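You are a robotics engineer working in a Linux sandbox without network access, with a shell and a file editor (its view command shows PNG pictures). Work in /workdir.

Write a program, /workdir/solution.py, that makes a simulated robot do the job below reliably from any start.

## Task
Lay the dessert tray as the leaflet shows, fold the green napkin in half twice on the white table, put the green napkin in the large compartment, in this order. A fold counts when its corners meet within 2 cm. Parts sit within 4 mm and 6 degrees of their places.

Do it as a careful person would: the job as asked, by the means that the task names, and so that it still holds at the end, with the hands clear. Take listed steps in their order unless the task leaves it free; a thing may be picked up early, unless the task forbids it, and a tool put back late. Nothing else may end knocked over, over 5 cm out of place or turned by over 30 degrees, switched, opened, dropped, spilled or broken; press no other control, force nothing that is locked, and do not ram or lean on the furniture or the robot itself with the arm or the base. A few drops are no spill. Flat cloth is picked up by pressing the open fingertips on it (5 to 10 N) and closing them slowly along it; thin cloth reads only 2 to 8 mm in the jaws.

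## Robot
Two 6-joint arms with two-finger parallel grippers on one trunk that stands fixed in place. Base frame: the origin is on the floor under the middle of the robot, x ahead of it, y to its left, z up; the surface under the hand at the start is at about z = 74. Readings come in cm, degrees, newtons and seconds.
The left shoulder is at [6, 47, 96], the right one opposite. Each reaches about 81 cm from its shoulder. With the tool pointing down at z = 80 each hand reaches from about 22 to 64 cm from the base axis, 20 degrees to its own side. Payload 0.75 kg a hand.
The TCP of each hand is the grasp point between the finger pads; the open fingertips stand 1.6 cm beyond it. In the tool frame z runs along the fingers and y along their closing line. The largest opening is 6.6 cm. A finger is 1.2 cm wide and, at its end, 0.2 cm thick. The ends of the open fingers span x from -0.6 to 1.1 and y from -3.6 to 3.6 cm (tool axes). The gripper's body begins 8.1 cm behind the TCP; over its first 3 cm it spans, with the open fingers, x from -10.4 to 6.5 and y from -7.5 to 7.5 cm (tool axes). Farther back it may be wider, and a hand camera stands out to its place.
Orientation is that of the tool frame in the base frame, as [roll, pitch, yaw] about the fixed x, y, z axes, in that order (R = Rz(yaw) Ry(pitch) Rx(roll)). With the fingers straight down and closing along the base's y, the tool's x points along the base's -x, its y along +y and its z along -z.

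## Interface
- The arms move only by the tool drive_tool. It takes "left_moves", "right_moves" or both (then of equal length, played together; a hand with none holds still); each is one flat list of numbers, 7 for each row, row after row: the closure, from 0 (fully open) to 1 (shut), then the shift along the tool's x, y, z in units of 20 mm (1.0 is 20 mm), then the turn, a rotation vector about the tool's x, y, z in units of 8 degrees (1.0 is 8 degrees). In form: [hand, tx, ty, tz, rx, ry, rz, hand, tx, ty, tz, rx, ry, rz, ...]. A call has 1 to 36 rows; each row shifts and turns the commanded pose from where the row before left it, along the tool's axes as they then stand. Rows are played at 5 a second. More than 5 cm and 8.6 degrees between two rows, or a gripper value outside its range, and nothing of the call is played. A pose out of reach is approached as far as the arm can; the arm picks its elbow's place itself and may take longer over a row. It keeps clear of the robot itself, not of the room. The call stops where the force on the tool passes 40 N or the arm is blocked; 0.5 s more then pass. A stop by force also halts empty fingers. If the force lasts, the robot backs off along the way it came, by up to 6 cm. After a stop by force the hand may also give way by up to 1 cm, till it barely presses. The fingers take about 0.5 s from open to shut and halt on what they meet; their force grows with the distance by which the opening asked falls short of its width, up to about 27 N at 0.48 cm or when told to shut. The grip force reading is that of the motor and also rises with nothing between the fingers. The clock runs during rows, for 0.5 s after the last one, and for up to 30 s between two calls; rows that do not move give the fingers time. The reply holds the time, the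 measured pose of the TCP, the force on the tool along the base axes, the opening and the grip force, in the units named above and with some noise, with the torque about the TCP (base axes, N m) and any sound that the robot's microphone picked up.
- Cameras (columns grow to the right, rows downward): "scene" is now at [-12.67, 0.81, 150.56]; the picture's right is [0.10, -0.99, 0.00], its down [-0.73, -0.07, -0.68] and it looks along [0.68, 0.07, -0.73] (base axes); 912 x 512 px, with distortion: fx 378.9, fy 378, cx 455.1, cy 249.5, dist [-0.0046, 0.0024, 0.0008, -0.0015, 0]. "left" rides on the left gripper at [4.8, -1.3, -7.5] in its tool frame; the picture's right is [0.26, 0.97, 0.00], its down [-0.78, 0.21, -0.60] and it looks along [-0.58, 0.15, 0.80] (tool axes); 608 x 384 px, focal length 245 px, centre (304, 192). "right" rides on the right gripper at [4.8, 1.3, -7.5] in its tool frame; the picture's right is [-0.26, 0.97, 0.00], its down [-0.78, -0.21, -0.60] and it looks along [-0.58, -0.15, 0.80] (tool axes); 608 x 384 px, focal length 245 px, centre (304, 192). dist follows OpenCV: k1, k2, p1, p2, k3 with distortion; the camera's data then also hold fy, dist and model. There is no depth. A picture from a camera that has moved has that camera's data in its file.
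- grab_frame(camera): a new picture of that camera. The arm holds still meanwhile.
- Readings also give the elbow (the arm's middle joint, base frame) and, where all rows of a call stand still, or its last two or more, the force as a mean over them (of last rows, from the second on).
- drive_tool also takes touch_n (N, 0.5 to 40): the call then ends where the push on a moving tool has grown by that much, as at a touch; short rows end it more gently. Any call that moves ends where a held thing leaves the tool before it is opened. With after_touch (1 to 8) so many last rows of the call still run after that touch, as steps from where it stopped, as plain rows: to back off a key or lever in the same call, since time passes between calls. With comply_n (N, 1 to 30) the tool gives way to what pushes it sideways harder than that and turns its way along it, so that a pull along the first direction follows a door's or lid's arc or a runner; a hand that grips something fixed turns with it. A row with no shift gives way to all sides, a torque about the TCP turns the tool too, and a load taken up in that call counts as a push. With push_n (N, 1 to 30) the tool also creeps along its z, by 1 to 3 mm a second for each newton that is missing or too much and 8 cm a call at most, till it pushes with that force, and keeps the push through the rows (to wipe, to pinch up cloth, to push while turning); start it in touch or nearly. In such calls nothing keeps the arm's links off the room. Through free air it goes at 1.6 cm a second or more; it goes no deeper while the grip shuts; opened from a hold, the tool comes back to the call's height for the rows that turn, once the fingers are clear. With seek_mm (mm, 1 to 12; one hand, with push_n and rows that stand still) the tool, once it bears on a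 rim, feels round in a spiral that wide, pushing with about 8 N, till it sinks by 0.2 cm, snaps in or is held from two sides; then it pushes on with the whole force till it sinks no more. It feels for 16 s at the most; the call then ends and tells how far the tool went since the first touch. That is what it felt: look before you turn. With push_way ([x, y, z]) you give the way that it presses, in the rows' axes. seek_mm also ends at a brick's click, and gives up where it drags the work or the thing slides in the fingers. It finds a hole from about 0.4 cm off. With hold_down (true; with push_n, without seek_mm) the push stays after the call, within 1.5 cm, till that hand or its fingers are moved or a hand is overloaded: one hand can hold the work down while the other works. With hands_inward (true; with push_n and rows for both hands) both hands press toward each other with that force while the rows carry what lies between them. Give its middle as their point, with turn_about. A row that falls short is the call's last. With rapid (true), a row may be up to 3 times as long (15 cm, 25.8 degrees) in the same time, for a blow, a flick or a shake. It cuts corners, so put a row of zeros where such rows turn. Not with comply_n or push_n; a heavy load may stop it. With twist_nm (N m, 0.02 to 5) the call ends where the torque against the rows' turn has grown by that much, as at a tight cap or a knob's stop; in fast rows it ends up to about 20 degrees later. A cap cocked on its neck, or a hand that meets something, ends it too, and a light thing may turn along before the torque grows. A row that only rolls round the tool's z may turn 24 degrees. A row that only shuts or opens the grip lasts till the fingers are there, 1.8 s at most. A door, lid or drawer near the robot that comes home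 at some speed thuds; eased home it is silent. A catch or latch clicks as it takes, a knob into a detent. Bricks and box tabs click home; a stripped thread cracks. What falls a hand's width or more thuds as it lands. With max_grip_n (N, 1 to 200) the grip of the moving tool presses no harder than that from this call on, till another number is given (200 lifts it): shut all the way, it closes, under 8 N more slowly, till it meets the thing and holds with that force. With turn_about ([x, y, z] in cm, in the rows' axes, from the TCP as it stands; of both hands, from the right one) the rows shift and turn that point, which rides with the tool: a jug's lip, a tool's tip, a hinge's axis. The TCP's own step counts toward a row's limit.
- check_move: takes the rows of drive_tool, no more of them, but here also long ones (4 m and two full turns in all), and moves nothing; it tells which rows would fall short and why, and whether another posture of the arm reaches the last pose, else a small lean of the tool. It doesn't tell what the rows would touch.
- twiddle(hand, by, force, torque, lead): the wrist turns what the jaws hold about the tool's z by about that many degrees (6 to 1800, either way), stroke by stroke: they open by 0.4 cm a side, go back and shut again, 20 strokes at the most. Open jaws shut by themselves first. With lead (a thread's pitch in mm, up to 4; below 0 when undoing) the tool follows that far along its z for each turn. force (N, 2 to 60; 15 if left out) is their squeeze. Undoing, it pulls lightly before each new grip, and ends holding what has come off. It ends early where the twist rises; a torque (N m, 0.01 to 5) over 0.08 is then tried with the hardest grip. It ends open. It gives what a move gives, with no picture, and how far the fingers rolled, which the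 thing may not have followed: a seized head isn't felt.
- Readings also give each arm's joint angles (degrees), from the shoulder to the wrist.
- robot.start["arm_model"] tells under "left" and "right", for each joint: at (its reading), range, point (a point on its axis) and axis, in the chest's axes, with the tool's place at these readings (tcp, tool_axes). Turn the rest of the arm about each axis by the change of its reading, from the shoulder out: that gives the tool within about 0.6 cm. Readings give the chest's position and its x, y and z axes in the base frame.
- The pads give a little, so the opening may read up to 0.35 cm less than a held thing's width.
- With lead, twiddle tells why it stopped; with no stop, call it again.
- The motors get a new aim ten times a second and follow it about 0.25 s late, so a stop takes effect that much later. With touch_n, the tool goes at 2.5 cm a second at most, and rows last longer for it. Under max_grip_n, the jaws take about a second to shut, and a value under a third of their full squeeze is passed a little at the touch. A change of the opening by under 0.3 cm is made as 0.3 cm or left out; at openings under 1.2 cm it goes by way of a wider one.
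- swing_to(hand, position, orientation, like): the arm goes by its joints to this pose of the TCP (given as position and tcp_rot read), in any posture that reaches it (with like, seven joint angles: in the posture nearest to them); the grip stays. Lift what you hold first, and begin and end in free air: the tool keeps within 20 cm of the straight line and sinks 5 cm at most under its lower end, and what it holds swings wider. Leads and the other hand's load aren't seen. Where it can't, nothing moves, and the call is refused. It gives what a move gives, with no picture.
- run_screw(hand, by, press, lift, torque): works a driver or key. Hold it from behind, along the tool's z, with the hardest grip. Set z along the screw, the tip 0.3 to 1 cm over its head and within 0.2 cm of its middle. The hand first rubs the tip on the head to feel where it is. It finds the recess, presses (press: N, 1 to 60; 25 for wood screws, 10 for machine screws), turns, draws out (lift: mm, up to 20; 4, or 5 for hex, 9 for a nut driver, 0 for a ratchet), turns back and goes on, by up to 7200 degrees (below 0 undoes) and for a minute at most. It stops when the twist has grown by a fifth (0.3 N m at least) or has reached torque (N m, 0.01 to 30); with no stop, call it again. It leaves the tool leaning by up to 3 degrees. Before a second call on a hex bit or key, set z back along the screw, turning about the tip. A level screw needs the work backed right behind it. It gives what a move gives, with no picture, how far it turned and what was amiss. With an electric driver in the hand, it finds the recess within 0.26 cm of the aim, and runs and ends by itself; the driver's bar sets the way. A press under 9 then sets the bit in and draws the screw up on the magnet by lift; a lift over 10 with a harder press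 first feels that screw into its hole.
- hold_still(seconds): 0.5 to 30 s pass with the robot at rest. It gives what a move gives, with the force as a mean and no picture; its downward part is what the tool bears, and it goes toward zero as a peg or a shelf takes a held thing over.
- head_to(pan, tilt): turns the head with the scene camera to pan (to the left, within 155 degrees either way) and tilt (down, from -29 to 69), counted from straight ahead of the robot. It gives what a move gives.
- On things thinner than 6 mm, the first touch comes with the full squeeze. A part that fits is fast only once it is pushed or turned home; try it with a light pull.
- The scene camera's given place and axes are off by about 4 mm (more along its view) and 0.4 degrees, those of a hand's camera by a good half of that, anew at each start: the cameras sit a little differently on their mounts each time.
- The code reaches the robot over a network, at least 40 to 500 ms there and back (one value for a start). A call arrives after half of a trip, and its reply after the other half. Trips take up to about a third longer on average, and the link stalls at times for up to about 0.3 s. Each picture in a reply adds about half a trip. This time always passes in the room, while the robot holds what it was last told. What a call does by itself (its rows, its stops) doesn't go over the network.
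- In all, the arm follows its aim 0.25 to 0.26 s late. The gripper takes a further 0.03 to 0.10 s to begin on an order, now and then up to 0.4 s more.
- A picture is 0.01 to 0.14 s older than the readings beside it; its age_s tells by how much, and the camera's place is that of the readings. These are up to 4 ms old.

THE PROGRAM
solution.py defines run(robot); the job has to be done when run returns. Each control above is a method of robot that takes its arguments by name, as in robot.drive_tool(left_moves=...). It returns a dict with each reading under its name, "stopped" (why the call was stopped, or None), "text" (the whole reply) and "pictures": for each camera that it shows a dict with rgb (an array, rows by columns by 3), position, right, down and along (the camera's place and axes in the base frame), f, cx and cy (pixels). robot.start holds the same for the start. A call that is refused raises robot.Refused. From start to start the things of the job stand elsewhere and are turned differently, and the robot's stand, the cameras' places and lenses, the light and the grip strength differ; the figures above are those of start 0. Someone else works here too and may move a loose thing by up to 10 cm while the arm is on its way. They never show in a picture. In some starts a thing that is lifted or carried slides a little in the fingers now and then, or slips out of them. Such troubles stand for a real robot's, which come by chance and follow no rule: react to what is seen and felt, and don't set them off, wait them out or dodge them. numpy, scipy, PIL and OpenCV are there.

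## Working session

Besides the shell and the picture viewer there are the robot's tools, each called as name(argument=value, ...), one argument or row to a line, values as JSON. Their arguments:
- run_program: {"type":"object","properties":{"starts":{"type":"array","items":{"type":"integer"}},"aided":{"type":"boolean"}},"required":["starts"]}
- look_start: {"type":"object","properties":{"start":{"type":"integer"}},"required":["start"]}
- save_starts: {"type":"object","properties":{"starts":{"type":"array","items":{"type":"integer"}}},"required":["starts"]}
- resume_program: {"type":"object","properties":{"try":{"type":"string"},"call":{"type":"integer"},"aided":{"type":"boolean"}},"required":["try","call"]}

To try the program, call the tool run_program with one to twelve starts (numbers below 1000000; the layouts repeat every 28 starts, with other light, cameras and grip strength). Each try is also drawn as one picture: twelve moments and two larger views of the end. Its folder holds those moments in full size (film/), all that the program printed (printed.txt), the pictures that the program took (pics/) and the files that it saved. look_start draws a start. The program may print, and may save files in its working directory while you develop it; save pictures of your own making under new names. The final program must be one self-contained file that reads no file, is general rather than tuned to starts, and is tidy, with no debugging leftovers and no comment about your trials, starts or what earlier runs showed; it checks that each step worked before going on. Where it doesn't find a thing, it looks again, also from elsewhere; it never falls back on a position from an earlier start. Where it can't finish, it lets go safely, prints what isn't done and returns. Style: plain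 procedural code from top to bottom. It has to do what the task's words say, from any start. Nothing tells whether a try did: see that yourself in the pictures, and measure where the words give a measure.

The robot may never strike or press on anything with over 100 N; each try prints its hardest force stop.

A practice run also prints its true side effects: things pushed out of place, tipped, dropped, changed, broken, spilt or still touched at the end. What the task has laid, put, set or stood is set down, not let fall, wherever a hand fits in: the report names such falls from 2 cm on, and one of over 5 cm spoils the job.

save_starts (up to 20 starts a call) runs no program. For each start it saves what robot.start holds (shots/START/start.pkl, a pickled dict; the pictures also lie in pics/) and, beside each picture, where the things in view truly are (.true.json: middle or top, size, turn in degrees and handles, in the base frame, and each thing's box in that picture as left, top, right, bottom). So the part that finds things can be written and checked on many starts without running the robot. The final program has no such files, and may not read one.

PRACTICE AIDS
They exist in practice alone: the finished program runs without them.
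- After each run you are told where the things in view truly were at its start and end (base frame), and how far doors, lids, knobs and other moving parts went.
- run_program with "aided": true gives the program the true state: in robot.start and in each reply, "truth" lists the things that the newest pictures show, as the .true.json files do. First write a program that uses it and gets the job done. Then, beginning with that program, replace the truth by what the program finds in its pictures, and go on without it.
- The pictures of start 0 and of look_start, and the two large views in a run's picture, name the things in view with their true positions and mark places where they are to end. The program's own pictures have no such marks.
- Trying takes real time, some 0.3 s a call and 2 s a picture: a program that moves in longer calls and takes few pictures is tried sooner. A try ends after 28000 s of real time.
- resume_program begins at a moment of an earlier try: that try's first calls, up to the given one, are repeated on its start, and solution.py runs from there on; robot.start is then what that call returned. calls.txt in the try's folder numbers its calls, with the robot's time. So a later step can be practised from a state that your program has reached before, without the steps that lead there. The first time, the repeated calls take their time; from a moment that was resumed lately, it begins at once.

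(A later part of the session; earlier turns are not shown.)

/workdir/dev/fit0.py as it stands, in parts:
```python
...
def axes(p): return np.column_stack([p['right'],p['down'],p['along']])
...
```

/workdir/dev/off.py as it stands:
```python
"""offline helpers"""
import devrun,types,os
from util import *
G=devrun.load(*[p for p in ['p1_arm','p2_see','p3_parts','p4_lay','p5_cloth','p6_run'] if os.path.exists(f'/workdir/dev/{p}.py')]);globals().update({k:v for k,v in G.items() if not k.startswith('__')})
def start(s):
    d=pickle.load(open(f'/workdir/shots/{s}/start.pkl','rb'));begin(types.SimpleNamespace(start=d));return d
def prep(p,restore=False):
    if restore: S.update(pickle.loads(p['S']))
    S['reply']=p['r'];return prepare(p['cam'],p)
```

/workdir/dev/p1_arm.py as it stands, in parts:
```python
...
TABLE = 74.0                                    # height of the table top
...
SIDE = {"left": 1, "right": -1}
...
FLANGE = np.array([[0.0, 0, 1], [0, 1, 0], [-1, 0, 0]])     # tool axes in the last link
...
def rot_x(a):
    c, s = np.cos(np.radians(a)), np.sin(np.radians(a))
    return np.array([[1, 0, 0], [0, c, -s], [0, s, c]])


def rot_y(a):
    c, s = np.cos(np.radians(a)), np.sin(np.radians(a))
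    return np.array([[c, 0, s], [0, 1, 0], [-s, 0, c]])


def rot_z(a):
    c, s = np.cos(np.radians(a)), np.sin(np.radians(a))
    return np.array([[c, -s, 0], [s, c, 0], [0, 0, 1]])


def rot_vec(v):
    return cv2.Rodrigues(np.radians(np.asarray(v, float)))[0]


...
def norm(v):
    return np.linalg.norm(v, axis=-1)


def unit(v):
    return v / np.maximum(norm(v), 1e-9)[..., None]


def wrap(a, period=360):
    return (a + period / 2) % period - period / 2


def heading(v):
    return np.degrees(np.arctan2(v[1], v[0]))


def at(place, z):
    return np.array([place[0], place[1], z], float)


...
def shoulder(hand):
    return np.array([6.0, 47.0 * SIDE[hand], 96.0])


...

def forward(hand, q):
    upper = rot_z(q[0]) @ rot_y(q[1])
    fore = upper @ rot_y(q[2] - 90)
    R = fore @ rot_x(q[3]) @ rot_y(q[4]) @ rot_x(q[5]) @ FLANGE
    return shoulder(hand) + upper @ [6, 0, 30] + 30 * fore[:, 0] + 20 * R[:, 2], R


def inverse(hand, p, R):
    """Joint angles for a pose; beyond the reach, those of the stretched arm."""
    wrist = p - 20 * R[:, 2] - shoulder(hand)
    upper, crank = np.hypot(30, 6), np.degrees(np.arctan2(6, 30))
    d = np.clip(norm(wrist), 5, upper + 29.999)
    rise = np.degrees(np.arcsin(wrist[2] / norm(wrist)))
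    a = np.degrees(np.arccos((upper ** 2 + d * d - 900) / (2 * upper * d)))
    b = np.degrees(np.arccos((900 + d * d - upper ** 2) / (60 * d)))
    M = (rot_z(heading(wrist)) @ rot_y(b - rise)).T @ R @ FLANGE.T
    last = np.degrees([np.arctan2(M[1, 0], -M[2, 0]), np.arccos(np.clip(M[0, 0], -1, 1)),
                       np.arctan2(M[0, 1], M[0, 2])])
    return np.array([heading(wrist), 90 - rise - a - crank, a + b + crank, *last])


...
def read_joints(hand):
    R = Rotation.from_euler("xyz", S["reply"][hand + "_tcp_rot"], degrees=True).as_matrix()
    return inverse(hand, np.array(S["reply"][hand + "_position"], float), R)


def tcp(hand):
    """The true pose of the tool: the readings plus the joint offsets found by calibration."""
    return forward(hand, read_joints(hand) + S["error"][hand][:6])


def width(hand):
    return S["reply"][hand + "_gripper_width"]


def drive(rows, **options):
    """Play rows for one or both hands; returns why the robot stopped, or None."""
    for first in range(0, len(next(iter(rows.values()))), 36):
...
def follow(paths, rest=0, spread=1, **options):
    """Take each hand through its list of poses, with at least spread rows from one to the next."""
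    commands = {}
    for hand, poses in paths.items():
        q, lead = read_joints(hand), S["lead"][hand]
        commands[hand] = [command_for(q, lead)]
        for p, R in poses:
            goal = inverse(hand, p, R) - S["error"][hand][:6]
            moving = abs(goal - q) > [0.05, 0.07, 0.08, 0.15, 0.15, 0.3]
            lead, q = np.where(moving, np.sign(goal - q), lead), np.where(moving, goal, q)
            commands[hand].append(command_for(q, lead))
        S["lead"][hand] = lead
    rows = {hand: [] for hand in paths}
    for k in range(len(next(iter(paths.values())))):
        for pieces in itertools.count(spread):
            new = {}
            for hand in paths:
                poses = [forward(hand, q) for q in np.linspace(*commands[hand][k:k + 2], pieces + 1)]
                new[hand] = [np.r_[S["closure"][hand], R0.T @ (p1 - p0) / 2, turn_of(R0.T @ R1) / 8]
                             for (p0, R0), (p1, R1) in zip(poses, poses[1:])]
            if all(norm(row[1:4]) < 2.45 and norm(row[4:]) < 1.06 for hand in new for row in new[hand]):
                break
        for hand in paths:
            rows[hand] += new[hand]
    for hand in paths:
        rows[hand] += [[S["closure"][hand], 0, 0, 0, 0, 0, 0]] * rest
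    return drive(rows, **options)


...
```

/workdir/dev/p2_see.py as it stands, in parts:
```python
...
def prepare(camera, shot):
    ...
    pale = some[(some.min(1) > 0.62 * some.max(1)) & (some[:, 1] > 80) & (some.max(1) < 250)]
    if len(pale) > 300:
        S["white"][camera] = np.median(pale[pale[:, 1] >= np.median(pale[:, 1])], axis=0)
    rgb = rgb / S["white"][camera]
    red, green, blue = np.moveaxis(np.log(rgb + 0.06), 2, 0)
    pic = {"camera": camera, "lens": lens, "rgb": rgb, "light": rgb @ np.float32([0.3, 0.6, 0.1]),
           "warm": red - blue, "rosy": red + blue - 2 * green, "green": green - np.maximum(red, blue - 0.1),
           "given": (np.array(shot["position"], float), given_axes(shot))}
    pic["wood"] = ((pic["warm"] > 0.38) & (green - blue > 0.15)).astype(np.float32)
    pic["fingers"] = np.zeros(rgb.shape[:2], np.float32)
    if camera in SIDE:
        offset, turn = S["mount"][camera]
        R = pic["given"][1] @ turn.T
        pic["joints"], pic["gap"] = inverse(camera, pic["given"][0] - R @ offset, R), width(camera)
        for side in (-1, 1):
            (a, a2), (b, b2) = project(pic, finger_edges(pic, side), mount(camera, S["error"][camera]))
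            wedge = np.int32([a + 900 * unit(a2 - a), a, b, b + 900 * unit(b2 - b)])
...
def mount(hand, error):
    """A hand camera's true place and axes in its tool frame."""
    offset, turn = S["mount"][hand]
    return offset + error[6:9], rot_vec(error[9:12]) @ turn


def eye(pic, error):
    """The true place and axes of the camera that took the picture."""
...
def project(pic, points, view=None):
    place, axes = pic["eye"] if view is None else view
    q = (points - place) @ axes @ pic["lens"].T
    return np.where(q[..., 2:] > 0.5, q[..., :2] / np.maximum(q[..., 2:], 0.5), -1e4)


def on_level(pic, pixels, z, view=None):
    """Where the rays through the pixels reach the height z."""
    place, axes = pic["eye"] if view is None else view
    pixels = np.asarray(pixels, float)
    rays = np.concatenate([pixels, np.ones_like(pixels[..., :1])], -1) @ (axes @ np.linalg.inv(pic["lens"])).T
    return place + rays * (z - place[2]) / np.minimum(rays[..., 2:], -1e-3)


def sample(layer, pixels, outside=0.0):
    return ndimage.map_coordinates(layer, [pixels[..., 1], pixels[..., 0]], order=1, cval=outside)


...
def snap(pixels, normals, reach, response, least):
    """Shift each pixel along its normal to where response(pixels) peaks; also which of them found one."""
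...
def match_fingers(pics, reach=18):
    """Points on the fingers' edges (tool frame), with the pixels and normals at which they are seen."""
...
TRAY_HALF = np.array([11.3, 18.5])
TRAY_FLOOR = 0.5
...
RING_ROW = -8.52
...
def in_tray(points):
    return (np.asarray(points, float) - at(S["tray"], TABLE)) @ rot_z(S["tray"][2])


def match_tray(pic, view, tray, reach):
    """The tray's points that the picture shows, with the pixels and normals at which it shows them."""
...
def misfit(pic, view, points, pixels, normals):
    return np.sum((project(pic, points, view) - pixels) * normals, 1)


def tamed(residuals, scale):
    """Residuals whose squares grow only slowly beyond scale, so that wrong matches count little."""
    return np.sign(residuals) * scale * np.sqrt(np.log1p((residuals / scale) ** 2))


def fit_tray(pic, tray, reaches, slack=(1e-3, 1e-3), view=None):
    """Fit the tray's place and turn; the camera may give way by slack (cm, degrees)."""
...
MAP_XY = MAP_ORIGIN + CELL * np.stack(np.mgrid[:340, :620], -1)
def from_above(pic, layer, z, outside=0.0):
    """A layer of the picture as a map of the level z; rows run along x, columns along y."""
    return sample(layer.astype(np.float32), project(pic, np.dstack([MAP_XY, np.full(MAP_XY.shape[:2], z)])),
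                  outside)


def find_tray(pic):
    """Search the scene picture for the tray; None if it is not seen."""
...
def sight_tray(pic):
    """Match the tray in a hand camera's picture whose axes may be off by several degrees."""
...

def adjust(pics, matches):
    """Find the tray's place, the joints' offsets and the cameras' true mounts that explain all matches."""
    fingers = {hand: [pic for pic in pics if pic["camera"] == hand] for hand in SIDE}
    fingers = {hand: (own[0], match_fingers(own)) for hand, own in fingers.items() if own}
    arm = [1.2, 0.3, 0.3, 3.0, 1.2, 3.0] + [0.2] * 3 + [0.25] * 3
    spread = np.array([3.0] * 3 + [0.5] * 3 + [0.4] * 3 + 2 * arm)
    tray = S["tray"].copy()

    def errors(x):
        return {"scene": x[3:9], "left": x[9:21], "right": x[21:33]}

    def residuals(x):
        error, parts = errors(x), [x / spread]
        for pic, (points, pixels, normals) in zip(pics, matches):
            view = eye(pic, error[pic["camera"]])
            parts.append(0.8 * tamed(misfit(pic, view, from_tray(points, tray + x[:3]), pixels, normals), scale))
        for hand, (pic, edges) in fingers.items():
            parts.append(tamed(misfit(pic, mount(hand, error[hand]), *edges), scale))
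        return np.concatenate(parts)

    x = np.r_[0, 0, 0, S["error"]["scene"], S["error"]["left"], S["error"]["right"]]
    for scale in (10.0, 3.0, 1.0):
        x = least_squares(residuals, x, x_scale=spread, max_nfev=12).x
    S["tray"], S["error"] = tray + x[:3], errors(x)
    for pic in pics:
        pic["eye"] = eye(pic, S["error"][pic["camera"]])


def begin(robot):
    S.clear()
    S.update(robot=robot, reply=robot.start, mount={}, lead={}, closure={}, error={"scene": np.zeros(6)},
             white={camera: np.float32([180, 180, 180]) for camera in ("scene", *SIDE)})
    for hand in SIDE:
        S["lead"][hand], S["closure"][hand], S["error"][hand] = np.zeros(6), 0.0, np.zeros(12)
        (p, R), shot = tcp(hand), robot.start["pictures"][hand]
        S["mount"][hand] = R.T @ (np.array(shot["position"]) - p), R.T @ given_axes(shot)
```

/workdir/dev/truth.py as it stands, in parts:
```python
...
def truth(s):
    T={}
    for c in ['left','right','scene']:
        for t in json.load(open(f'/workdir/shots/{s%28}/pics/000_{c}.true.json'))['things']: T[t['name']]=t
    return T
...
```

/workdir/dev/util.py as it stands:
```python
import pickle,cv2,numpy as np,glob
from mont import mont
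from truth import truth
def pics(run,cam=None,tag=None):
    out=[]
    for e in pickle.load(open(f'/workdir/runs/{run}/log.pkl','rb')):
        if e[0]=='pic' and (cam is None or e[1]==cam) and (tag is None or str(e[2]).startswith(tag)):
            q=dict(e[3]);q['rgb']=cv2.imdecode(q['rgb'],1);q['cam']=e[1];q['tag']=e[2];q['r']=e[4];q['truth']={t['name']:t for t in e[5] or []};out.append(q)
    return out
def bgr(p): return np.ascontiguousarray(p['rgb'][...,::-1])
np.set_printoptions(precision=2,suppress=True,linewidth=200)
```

View /workdir/dev/a.png

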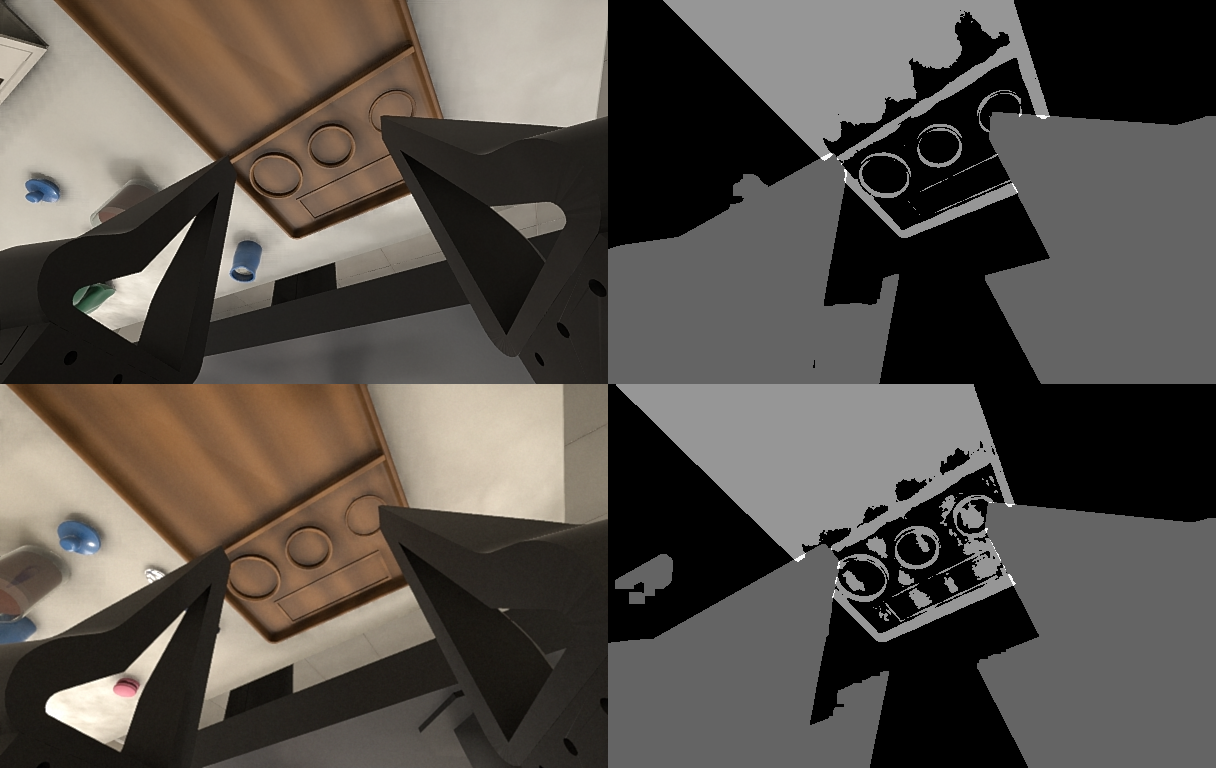

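```bash
cd /workdir/dev; python3 - <<'E'
s=open('p1_arm.py').read()
a=s.index('def forward(');b=s.index('def inverse(')
s=s[:a]+'''def forward(hand, q, error=NO_ERROR):
    """The tool's pose at these joint angles, on an arm that is built with these errors."""
    q = q + error[:6]
    upper = rot_x(error[15]) @ rot_y(error[16]) @ rot_z(q[0]) @ rot_y(q[1])
    fore = upper @ rot_y(q[2] - 90)
    R = fore @ rot_x(q[3]) @ rot_y(q[4]) @ rot_x(q[5]) @ FLANGE
    wrist = shoulder(hand) + error[12:15] + upper @ [6, 0, 30 + error[17]] + (30 + error[18]) * fore[:, 0]
    return wrist + 20 * R[:, 2], R


'''+s[b:]
s=s.replace('''
S = {}   ''','''# Usual size of an arm's errors: joint offsets, camera shift and turn, base shift and tilt, link lengths.
ARM_ERRORS = np.array([0.8, 0.3, 0.3, 3, 1.5, 3] + [0.2] * 3 + [0.25] * 3 + [0.4, 0.4, 0.2, 0.35, 0.35, 0.15, 0.15])
NO_ERROR = np.zeros(19)

S = {}   ''')
s=s.replace('''def tcp(hand):
    """The true pose of the tool: the readings plus the joint offsets found by calibration."""
    return forward(hand, read_joints(hand) + S["error"][hand][:6])
''','''def tcp(hand):
    """The true pose of the tool: the readings, corrected by the errors that the calibration found."""
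    return forward(hand, read_joints(hand), S["error"][hand])


def joints_for(hand, p, R):
    """What the joints read when the tool truly has this pose."""
    plain = inverse(hand, p, R)
    q = plain - S["error"][hand][:6]
    return q + plain - inverse(hand, *forward(hand, q, S["error"][hand]))
''').replace('goal = inverse(hand, p, R) - S["error"][hand][:6]','goal = joints_for(hand, p, R)')
open('p1_arm.py','w').write(s)
s=open('p2_see.py').read()
s=s.replace('((pic["warm"] > 0.38) & (green - blue > 0.15))','((pic["warm"] > 0.2) & (green - blue > 0.07) & (pic["light"] < 0.45 + pic["warm"]))')
a=s.index('def adjust(');b=s.index('def begin(')
beg=s[b:].replace('0.0, np.zeros(12)','0.0, NO_ERROR').replace('closure={},','closure={}, parts={},');s=s[:a].rstrip()+'\n'
open('p2_see.py','w').write(s)
open('p3_parts.py','w').write('''# ---------------------------------------------------------------- the parts

def turned(*profile):
    """Points on a round body with the given (radius, height) profile."""
    return np.array([rot_z(a) @ [r, 0, z] for r, z in profile for a in range(0, 360, 10)])


HANDLE = np.array([[u, s * v, z] for u in (-6.05, 0.65) for s in (-1, 1)
                   for v, z in ((0.45, 0.0), (0.6, 0.15), (0.6, 0.75), (0.45, 0.9))])
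SPOUT = np.array([2.35, 0.0, 5.0])

# In the leaflet's order. pieces: convex bodies that make up the coloured outline; place: the foot's place
# in the tray's frame; hold: the point that the fingers take, where the part is so wide; squeeze in newtons.
PARTS = {
    "mousse glass": dict(colour="brown", pieces=[turned((2.3, 0.7), (2.55, 5.6))], radius=2.8, height=6.4,
                         place=(-7.0, RING_ROW, TRAY_FLOOR), hold=(0, 0, 4.4), wide=5.6, squeeze=22),
    "cherry": dict(colour="red", pieces=[turned((0.55, 0), (0.95, 0.4), (1.13, 1), (0.95, 1.6), (0.45, 2))],
                   radius=1.15, height=2.0, place=(-7.0, RING_ROW, 6.1), hold=(0, 0, 1.0), wide=2.3, squeeze=8),
    "cream jug": dict(colour="blue", radius=2.1, height=5.0,
                      pieces=[turned((1.9, 0), (2.1, 1.5), (2.1, 2.6), (1.75, 4.2)), turned((1.75, 4.2), (1.9, 5))],
                      place=(0.5, RING_ROW, TRAY_FLOOR), hold=(0, 0, 2.2), wide=4.2, squeeze=20),
    "jug lid": dict(colour="blue", radius=1.9, height=2.7,
                    pieces=[turned((1.9, 0.7), (1.9, 0.9), (0.6, 1.3)), turned((1.3, 0), (1.4, 0.7)),
                            turned((0.55, 1.3), (0.75, 2.3), (0.45, 2.7))],
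                    place=(0.5, RING_ROW, 4.8), hold=(0, 0, 2.2), wide=1.5, squeeze=14),
    "macaron": dict(colour="pink", pieces=[turned((1.3, 0), (1.7, 0.4), (1.7, 1.55), (1.2, 1.95))], radius=1.7,
                    height=2.0, place=(7.4, RING_ROW, TRAY_FLOOR), hold=(0, 0, 1.15), wide=3.4, squeeze=8),
    "small spoon": dict(colour="blue", pieces=[HANDLE], radius=1.2, height=1.1,
                        place=(0.0, -15.0, TRAY_FLOOR), hold=(-1.6, 0, 0.8), wide=1.2, squeeze=20),
}


def colour_mask(pic, colour):
    warm, rosy = pic["warm"], pic["rosy"]
    if colour == "blue":
        mask = (warm < -0.25) & (pic["green"] < 0.02)
    elif colour == "brown":
        mask = (warm > 0.05) & (rosy > -0.03) & (rosy < 0.3) & (pic["light"] < 0.45 + 0.6 * warm)
    else:
        mask = (rosy > 0.3) & ((warm > 0.72 * rosy) == (colour == "red"))
    return mask & (pic["fingers"] == 0)


def standing(place, yaw=0.0):
    """The pose of an upright part whose foot is at that place."""
    return np.array(place, float), rot_z(yaw)


def hulls(pic, name, pose):
    """Each piece's outline in the picture: its pixels and the points of the part that they show."""
    found = []
    for piece in PARTS[name]["pieces"]:
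        pixels = project(pic, pose[0] + piece @ pose[1].T).astype(np.float32)
        order = cv2.convexHull(pixels, returnPoints=False).ravel()
        found.append((pixels[order], piece[order]))
    return found


def silhouette(pic, name, pose):
    mask = np.zeros(pic["light"].shape, np.uint8)
    for pixels, _ in hulls(pic, name, pose):
        cv2.fillConvexPoly(mask, np.int32(np.round(pixels * 8)), 1, shift=3)
    return mask


def match_part(pic, name, pose, reach):
    """Points on the part's outline, with the pixels and normals at which they are seen, and their share."""
    outlines, points, normals = hulls(pic, name, pose), [], []
    for pixels, piece in outlines:
        pixels, piece = np.vstack([pixels, pixels[0]]), np.vstack([piece, piece[0]])
        run = np.diff(pixels, axis=0)
        length = np.r_[0, np.cumsum(norm(run) + 1e-6)]
        for t in np.linspace(0, length[-1], 48, endpoint=False):
            k = np.searchsorted(length, t, "right") - 1
            share = (t - length[k]) / (length[k + 1] - length[k])
            pixel = (pixels[k] + share * run[k]).tolist()
            if all(cv2.pointPolygonTest(other, pixel, True) < 0.1 for other, _ in outlines):
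                points.append(piece[k] + share * (piece[k + 1] - piece[k]))
                normals.append([run[k, 1], -run[k, 0]])
    points, normals = np.array(points), unit(np.array(normals, float))
    pixels = project(pic, pose[0] + points @ pose[1].T)
    in_view = sample(pic["fingers"], pixels, 1) == 0
    colour = PARTS[name]["colour"]
    mask = (pic["rosy"] > 0.3 if colour in ("red", "pink") else colour_mask(pic, colour)).astype(np.float32)
    n = normals[:, None]

    def response(q):
        step = norm(np.stack([sample(c, q + n) - sample(c, q - n) for c in np.moveaxis(pic["rgb"], 2, 0)], -1))
        return step * sample(mask, q - 3 * n) * (1 - sample(mask, q + 3 * n)) * (sample(pic["fingers"], q + 3 * n, 1) == 0)

    pixels, ok = snap(pixels, normals, reach, response, 0.04)
    return (points[ok], pixels[ok], normals[ok]), max(in_view.sum(), 12)


def fit_part(pic, name, pose, spread, reaches=(1.2, 0.6, 0.3, 0.15), axes=np.eye(3)):
    """Fit a part's outline; it may shift and turn by spread along and about the axes. Also tells how well."""
    middle = np.array(PARTS[name]["hold"], float)
    centre = pose[0] + pose[1] @ middle
    scale = pic["lens"][0, 0] / norm(centre - pic["eye"][0])
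    x, spread = np.zeros(6), np.maximum(spread, 1e-3)

    def pose_of(x):
        R = rot_vec(axes @ x[3:]) @ pose[1]
        return centre + axes @ x[:3] - R @ middle, R

    for reach in np.maximum(np.array(reaches) * scale, 2.5):
        (points, pixels, normals), expected = match_part(pic, name, pose_of(x), reach)

        def residuals(x):
            p, R = pose_of(x)
            return np.r_[tamed(misfit(pic, pic["eye"], p + points @ R.T, pixels, normals), reach / 4) / 2,
                         x / spread]

        fit = least_squares(residuals, x, x_scale=spread, max_nfev=15)
        x = fit.x
    return pose_of(x), np.sum(abs(fit.fun[:-6]) < reach / 6) / expected


def on_table(name):
    """How far a part that stands on a level may be from where it is thought to be."""
    return [1.0, 1.0, 0.1, 0, 0, 10.0 if name == "small spoon" else 0]


def bowl_contrast(pic, pose):
    """How much the strip beyond the spoon's handle differs from the ground to both sides of it."""
    def strip(v):
        points = [(u, v * (1 if u < 2.6 else 2), 0.6) for u in np.linspace(1.0, 5.6, 30)]
        return sample(pic["light"], project(pic, pose[0] + points @ pose[1].T), np.nan)

    left, right = strip(0.9), strip(-0.9)
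    middle = np.array([strip(v) for v in np.linspace(-0.55, 0.55, 9)])
    differs = np.maximum(np.minimum(left, right) - middle, middle - np.maximum(left, right)).max(0)
    return np.mean(np.clip(np.nan_to_num(differs), 0, 0.15))


def search_part(pic, name, mask, z=TABLE):
    """The pose at which the part's silhouette fits the mask best, and the fit from 0 to 1."""
    labels, _ = ndimage.label(mask)
    middle = np.vstack(PARTS[name]["pieces"]).mean(0)
    best = 0.0, None
    for k, box in enumerate(ndimage.find_objects(labels), 1):
        rows, columns = np.nonzero(labels[box] == k)
        pixel = np.array([columns.mean() + box[1].start, rows.mean() + box[0].start])
        centre = on_level(pic, pixel, z + middle[2])
        if len(rows) < 20 or norm(centre[:2] - [50, 0]) > 75:
            continue
        for yaw in range(0, 180, 10) if name == "small spoon" else [0]:
            shape = silhouette(pic, name, standing(centre - rot_z(yaw) @ middle, yaw))
            x, y, w, h = cv2.boundingRect(shape)
            rim = max(2, int(0.2 * np.sqrt(shape.sum())))
            inner = np.pad(shape[y:y + h, x:x + w], rim)
            band = ndimage.binary_dilation(inner, iterations=rim) - inner.astype(float)
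            kernel = inner / max(inner.sum(), 1) - 0.8 * band / max(band.sum(), 1)
            anchor = np.clip(np.round(pixel).astype(int) - [x, y] + rim, 0, np.array(kernel.shape[::-1]) - 1)
            scores = cv2.filter2D((labels[box] == k).astype(float), -1, kernel, anchor=anchor.tolist(),
                                  borderType=cv2.BORDER_CONSTANT)
            if scores.max() > best[0]:
                row, column = np.unravel_index(scores.argmax(), scores.shape)
                found = on_level(pic, [column + box[1].start, row + box[0].start], z + middle[2])
                best = scores.max(), standing(found - rot_z(yaw) @ middle, yaw)
    if best[1] is None:
        return None, 0.0
    pose, _ = fit_part(pic, name, best[1], np.multiply(on_table(name), [1, 1, 0, 1, 1, 1]), (0.6, 0.3))
    if name == "small spoon":
        other = pose[0] + 2 * pose[1] @ at(middle, 0), pose[1] @ rot_z(180)
        pose = max(pose, other, key=lambda pose: bowl_contrast(pic, pose))
    return pose, best[0]


# ---------------------------------------------------------------- the table as a whole

def pixel_grid(pic):
    return np.stack(np.meshgrid(*map(np.arange, pic["light"].shape[::-1])), -1)


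def find_table_edge(pic):
    """The x at which the table's top begins."""
    light = from_above(pic, pic["light"], TABLE)[:88, (MAP_XY[0, :, 1] > -10) & (MAP_XY[0, :, 1] < 45)]
    rise = np.median(light[2:] - light[:-2], axis=1)
    steep = np.flatnonzero(rise > min(0.05, rise.max() / 2))
    return MAP_XY[steep[-1], 0, 0]


def find_leaflet(pic):
    """The middle and heading of the leaflet's lower edge, from the two dark drawings in its lowest row."""
    dark = ndimage.binary_opening(from_above(pic, pic["wood"] * (pic["light"] < 0.5), TABLE + 4.2) > 0.5,
                                  iterations=2)
    labels, count = ndimage.label(dark)
    blobs = []
    for k in range(1, count + 1):
        middle, size, _ = cv2.minAreaRect(MAP_XY[labels == k].astype(np.float32))
        if 3 < min(size) < 10 and 8 < max(size) < 19:
            blobs.append(np.array(middle))
    pairs = [(a, b) for a, b in itertools.permutations(blobs, 2)
             if abs(norm(a - b) - 13.5) < 1.5 and abs(heading(a - b) - 90) < 30]
    if not pairs:
        return None
    a, b = min(pairs, key=lambda pair: pair[0][0] + pair[1][0])
    facing = heading(a - b) - 90
    return np.r_[a - 2.5 * rot_z(facing)[:2, 0], facing]


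def before_leaflet(points):
    """How far points lie in front of the leaflet's lower edge or to its side."""
    local = (points[..., :2] - S["leaflet"][:2]) @ rot_z(S["leaflet"][2])[:2, :2]
    return np.maximum(-local[..., 0], abs(local[..., 1]) - 21 - 0.3 * np.maximum(local[..., 0], 0))


def find_parts(pic, names):
    """Search a picture for these parts, on the table or lying loose in the tray."""
    ground = on_level(pic, pixel_grid(pic), TABLE + 2)
    free = (before_leaflet(ground) > -2) & (ground[..., 0] > S["edge"] - 3) & (abs(ground[..., 1]) < 66)
    free &= ground[..., 0] < S["edge"] + 60
    off_tray = (abs(in_tray(on_level(pic, pixel_grid(pic), TABLE + 1))[..., :2]) > TRAY_HALF + 1).any(-1)
    for name, pose in S["parts"].items():
        if name not in names:
            free &= cv2.dilate(silhouette(pic, name, pose), np.ones((5, 5))) == 0
    found = {}
    for name in sorted(names, key=lambda name: -PARTS[name]["height"]):
        colour = PARTS[name]["colour"]
        mask = colour_mask(pic, colour) & free & (off_tray | (colour != "brown"))
        pose, score = search_part(pic, name, ndimage.binary_fill_holes(ndimage.binary_closing(mask)))
        S.setdefault("scores", {})[name] = score
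        if score > 0.5:
            found[name] = pose
            free &= cv2.dilate(silhouette(pic, name, pose), np.ones((3, 3))) == 0
    return found


# ---------------------------------------------------------------- calibration

def adjust(pics, sightings):
    """Find the errors of arms and cameras, and the places of things, that explain all that was seen.

    A sighting is a picture's number, a thing's name and the thing's matches in that picture.
    """
    own = {hand: [pic for pic in pics if pic["camera"] == hand] for hand in SIDE}
    fingers = {hand: match_fingers(own[hand]) for hand in SIDE if own[hand]}
    things = {"tray": standing(at(S["tray"], TABLE), S["tray"][2]), **S["parts"]}
    spread = np.r_[[0.5] * 3, [0.4] * 3, ARM_ERRORS, ARM_ERRORS, [3.0] * 3 * len(things)]

    def unpack(x):
        poses = {name: (p + at(move, 0), rot_z(move[2]) @ R if name in ("tray", "small spoon") else R)
                 for (name, (p, R)), move in zip(things.items(), x[44:].reshape(-1, 3))}
        return {"scene": x[:6], "left": x[6:25], "right": x[25:44]}, poses

    def residuals(x):
        (error, poses), rows = unpack(x), [x / spread]
        views = [eye(pic, error[pic["camera"]]) for pic in pics]
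        for k, name, (points, pixels, normals) in sightings:
            off = misfit(pics[k], views[k], poses[name][0] + points @ poses[name][1].T, pixels, normals)
            rows.append(tamed(off, scale) * (0.8 if name == "tray" else 0.4))
        for hand, edges in fingers.items():
            rows.append(tamed(misfit(own[hand][0], mount(hand, error[hand]), *edges), scale))
        return np.concatenate(rows)

    x = np.r_[S["error"]["scene"], S["error"]["left"], S["error"]["right"], np.zeros(3 * len(things))]
    for scale in (10.0, 3.0, 1.0):
        x = least_squares(residuals, x, x_scale=spread, max_nfev=8).x
    S["error"], S["parts"] = unpack(x)
    p, R = S["parts"].pop("tray")
    S["tray"] = np.r_[p[:2], heading(R[:, 0])]
    for pic in pics:
        pic["eye"] = eye(pic, S["error"][pic["camera"]])


def calibrate(pics):
    """Calibrate both arms and all cameras on pictures of the tray, the first from the scene camera."""
    matches = [fit_tray(pics[0], S["tray"], (2.5,), (0.1, 0.1))[2]] + [sight_tray(pic) for pic in pics[1:]]
    adjust(pics, [(k, "tray", m) for k, m in enumerate(matches) if len(m[0]) > 60])
    S["edge"], S["leaflet"] = find_table_edge(pics[0]), find_leaflet(pics[0])
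    S["parts"] = find_parts(pics[0], PARTS)
    sightings = []
    for k, pic in enumerate(pics):
        sightings.append((k, "tray", match_tray(pic, pic["eye"], S["tray"], 3)))
        for name, pose in S["parts"].items():
            if sample(pic["fingers"], project(pic, pose[0][None]), 1)[0] == 0:
                seen, fit = fit_part(pic, name, pose, on_table(name), (1.2, 0.4))
                if fit > 0.6:
                    sightings.append((k, name, match_part(pic, name, seen, 2.5)[0]))
    adjust(pics, sightings)


'''+beg)
E
cat > t4.py <<'E'
from off import *
import time
cal={}
for s in (11,16,20,21):
    start(s);t=time.time();run=f'006_start{s}';sc=prep(pics(run,'scene')[0]);S['tray']=find_tray(sc);T=truth(s)
    calibrate([sc]+[prep(p) for p in pics(run,tag='cal')]);cal[s]={k:S[k] for k in('tray','error','parts','edge','leaflet')}
    print(s,S['tray']-[*T['dessert tray']['centre'][:2],T['dessert tray']['yaw']],S['edge'],T['white table']['top'][0]-31.3,S['leaflet'],T['dessert tray leaflet']['centre'],T['dessert tray leaflet']['yaw']+90,round(time.time()-t))
    for n,(p,R) in S['parts'].items():
        print('  ',n,'%.2f'%S['scores'][n],(p-T[n]['centre'])[:2],'%.0f'%wrap(heading(R[:,0])-T[n]['yaw']) if 'spoon' in n else '',end=' | ')
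        for q in pics(run,tag=n)[:5]:
            q=prep(q);(a,A),f=fit_part(q,n,(p,R),np.multiply(on_table(n),[1,1,0,1,1,1]));(b,_),_=fit_part(q,n,(a,A),np.multiply(on_table(n),[1,1,30,1,1,1]));print(q['camera'][0],(a-p)[:2],'%.1f %.2f'%(b[2]-74,f),end=' ')
        print()
pickle.dump(cal,open('cal6.pkl','wb'))
E
python3 t4.py
```

```text
Traceback (most recent call last):
  File "/workdir/dev/t4.py", line 6, in <module>
    calibrate([sc]+[prep(p) for p in pics(run,tag='cal')]);cal[s]={k:S[k] for k in('tray','error','parts','edge','leaflet')}
    ~~~~~~~~~^^^^^^^^^^^^^^^^^^^^^^^^^^^^^^^^^^^^^^^^^^^^^
  File "p3_parts.py", line 272, in calibrate
    S["parts"] = find_parts(pics[0], PARTS)
                 ~~~~~~~~~~^^^^^^^^^^^^^^^^
  File "p3_parts.py", line 212, in find_parts
    free = (before_leaflet(ground) > -2) & (ground[..., 0] > S["edge"] - 3) & (abs(ground[..., 1]) < 66)
            ~~~~~~~~~~~~~~^^^^^^^^
  File "p3_parts.py", line 205, in before_leaflet
    local = (points[..., :2] - S["leaflet"][:2]) @ rot_z(S["leaflet"][2])[:2, :2]
                               ~~~~~~~~~~~~^^^^
TypeError: 'NoneType' object is not subscriptable
```

```bash
cd /workdir; ls; ls dev runs; cat solution.py
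```

```text
dev
pics
runs
shots
solution.py
start0
dev:
__pycache__
a.png
b.png
c.png
cal.pkl
cal6.pkl
cal7.pkl
devrun.py
fit0.py
fit1.py
fit2.py
fit3.py
fit4.py
fit5.py
fit6.py
lib0.py
m0.png
m1.png
m2.png
m3.png
mont.py
off.py
p1_arm.py
p2_see.py
p3_parts.py
sr.py
t1.py
t2.py
t3.py
t4.py
truth.py
util.py
x1.py

runs:
003_start0
004_start0
004_start12
004_start2
004_start8
005_start0
005_start5
005_start8
006_start11
006_start16
006_start20
006_start21
import sys; sys.path.insert(0,'/workdir/dev')
import devrun
def run(robot): devrun.go(robot,['p1_arm','x1'],'main')
```

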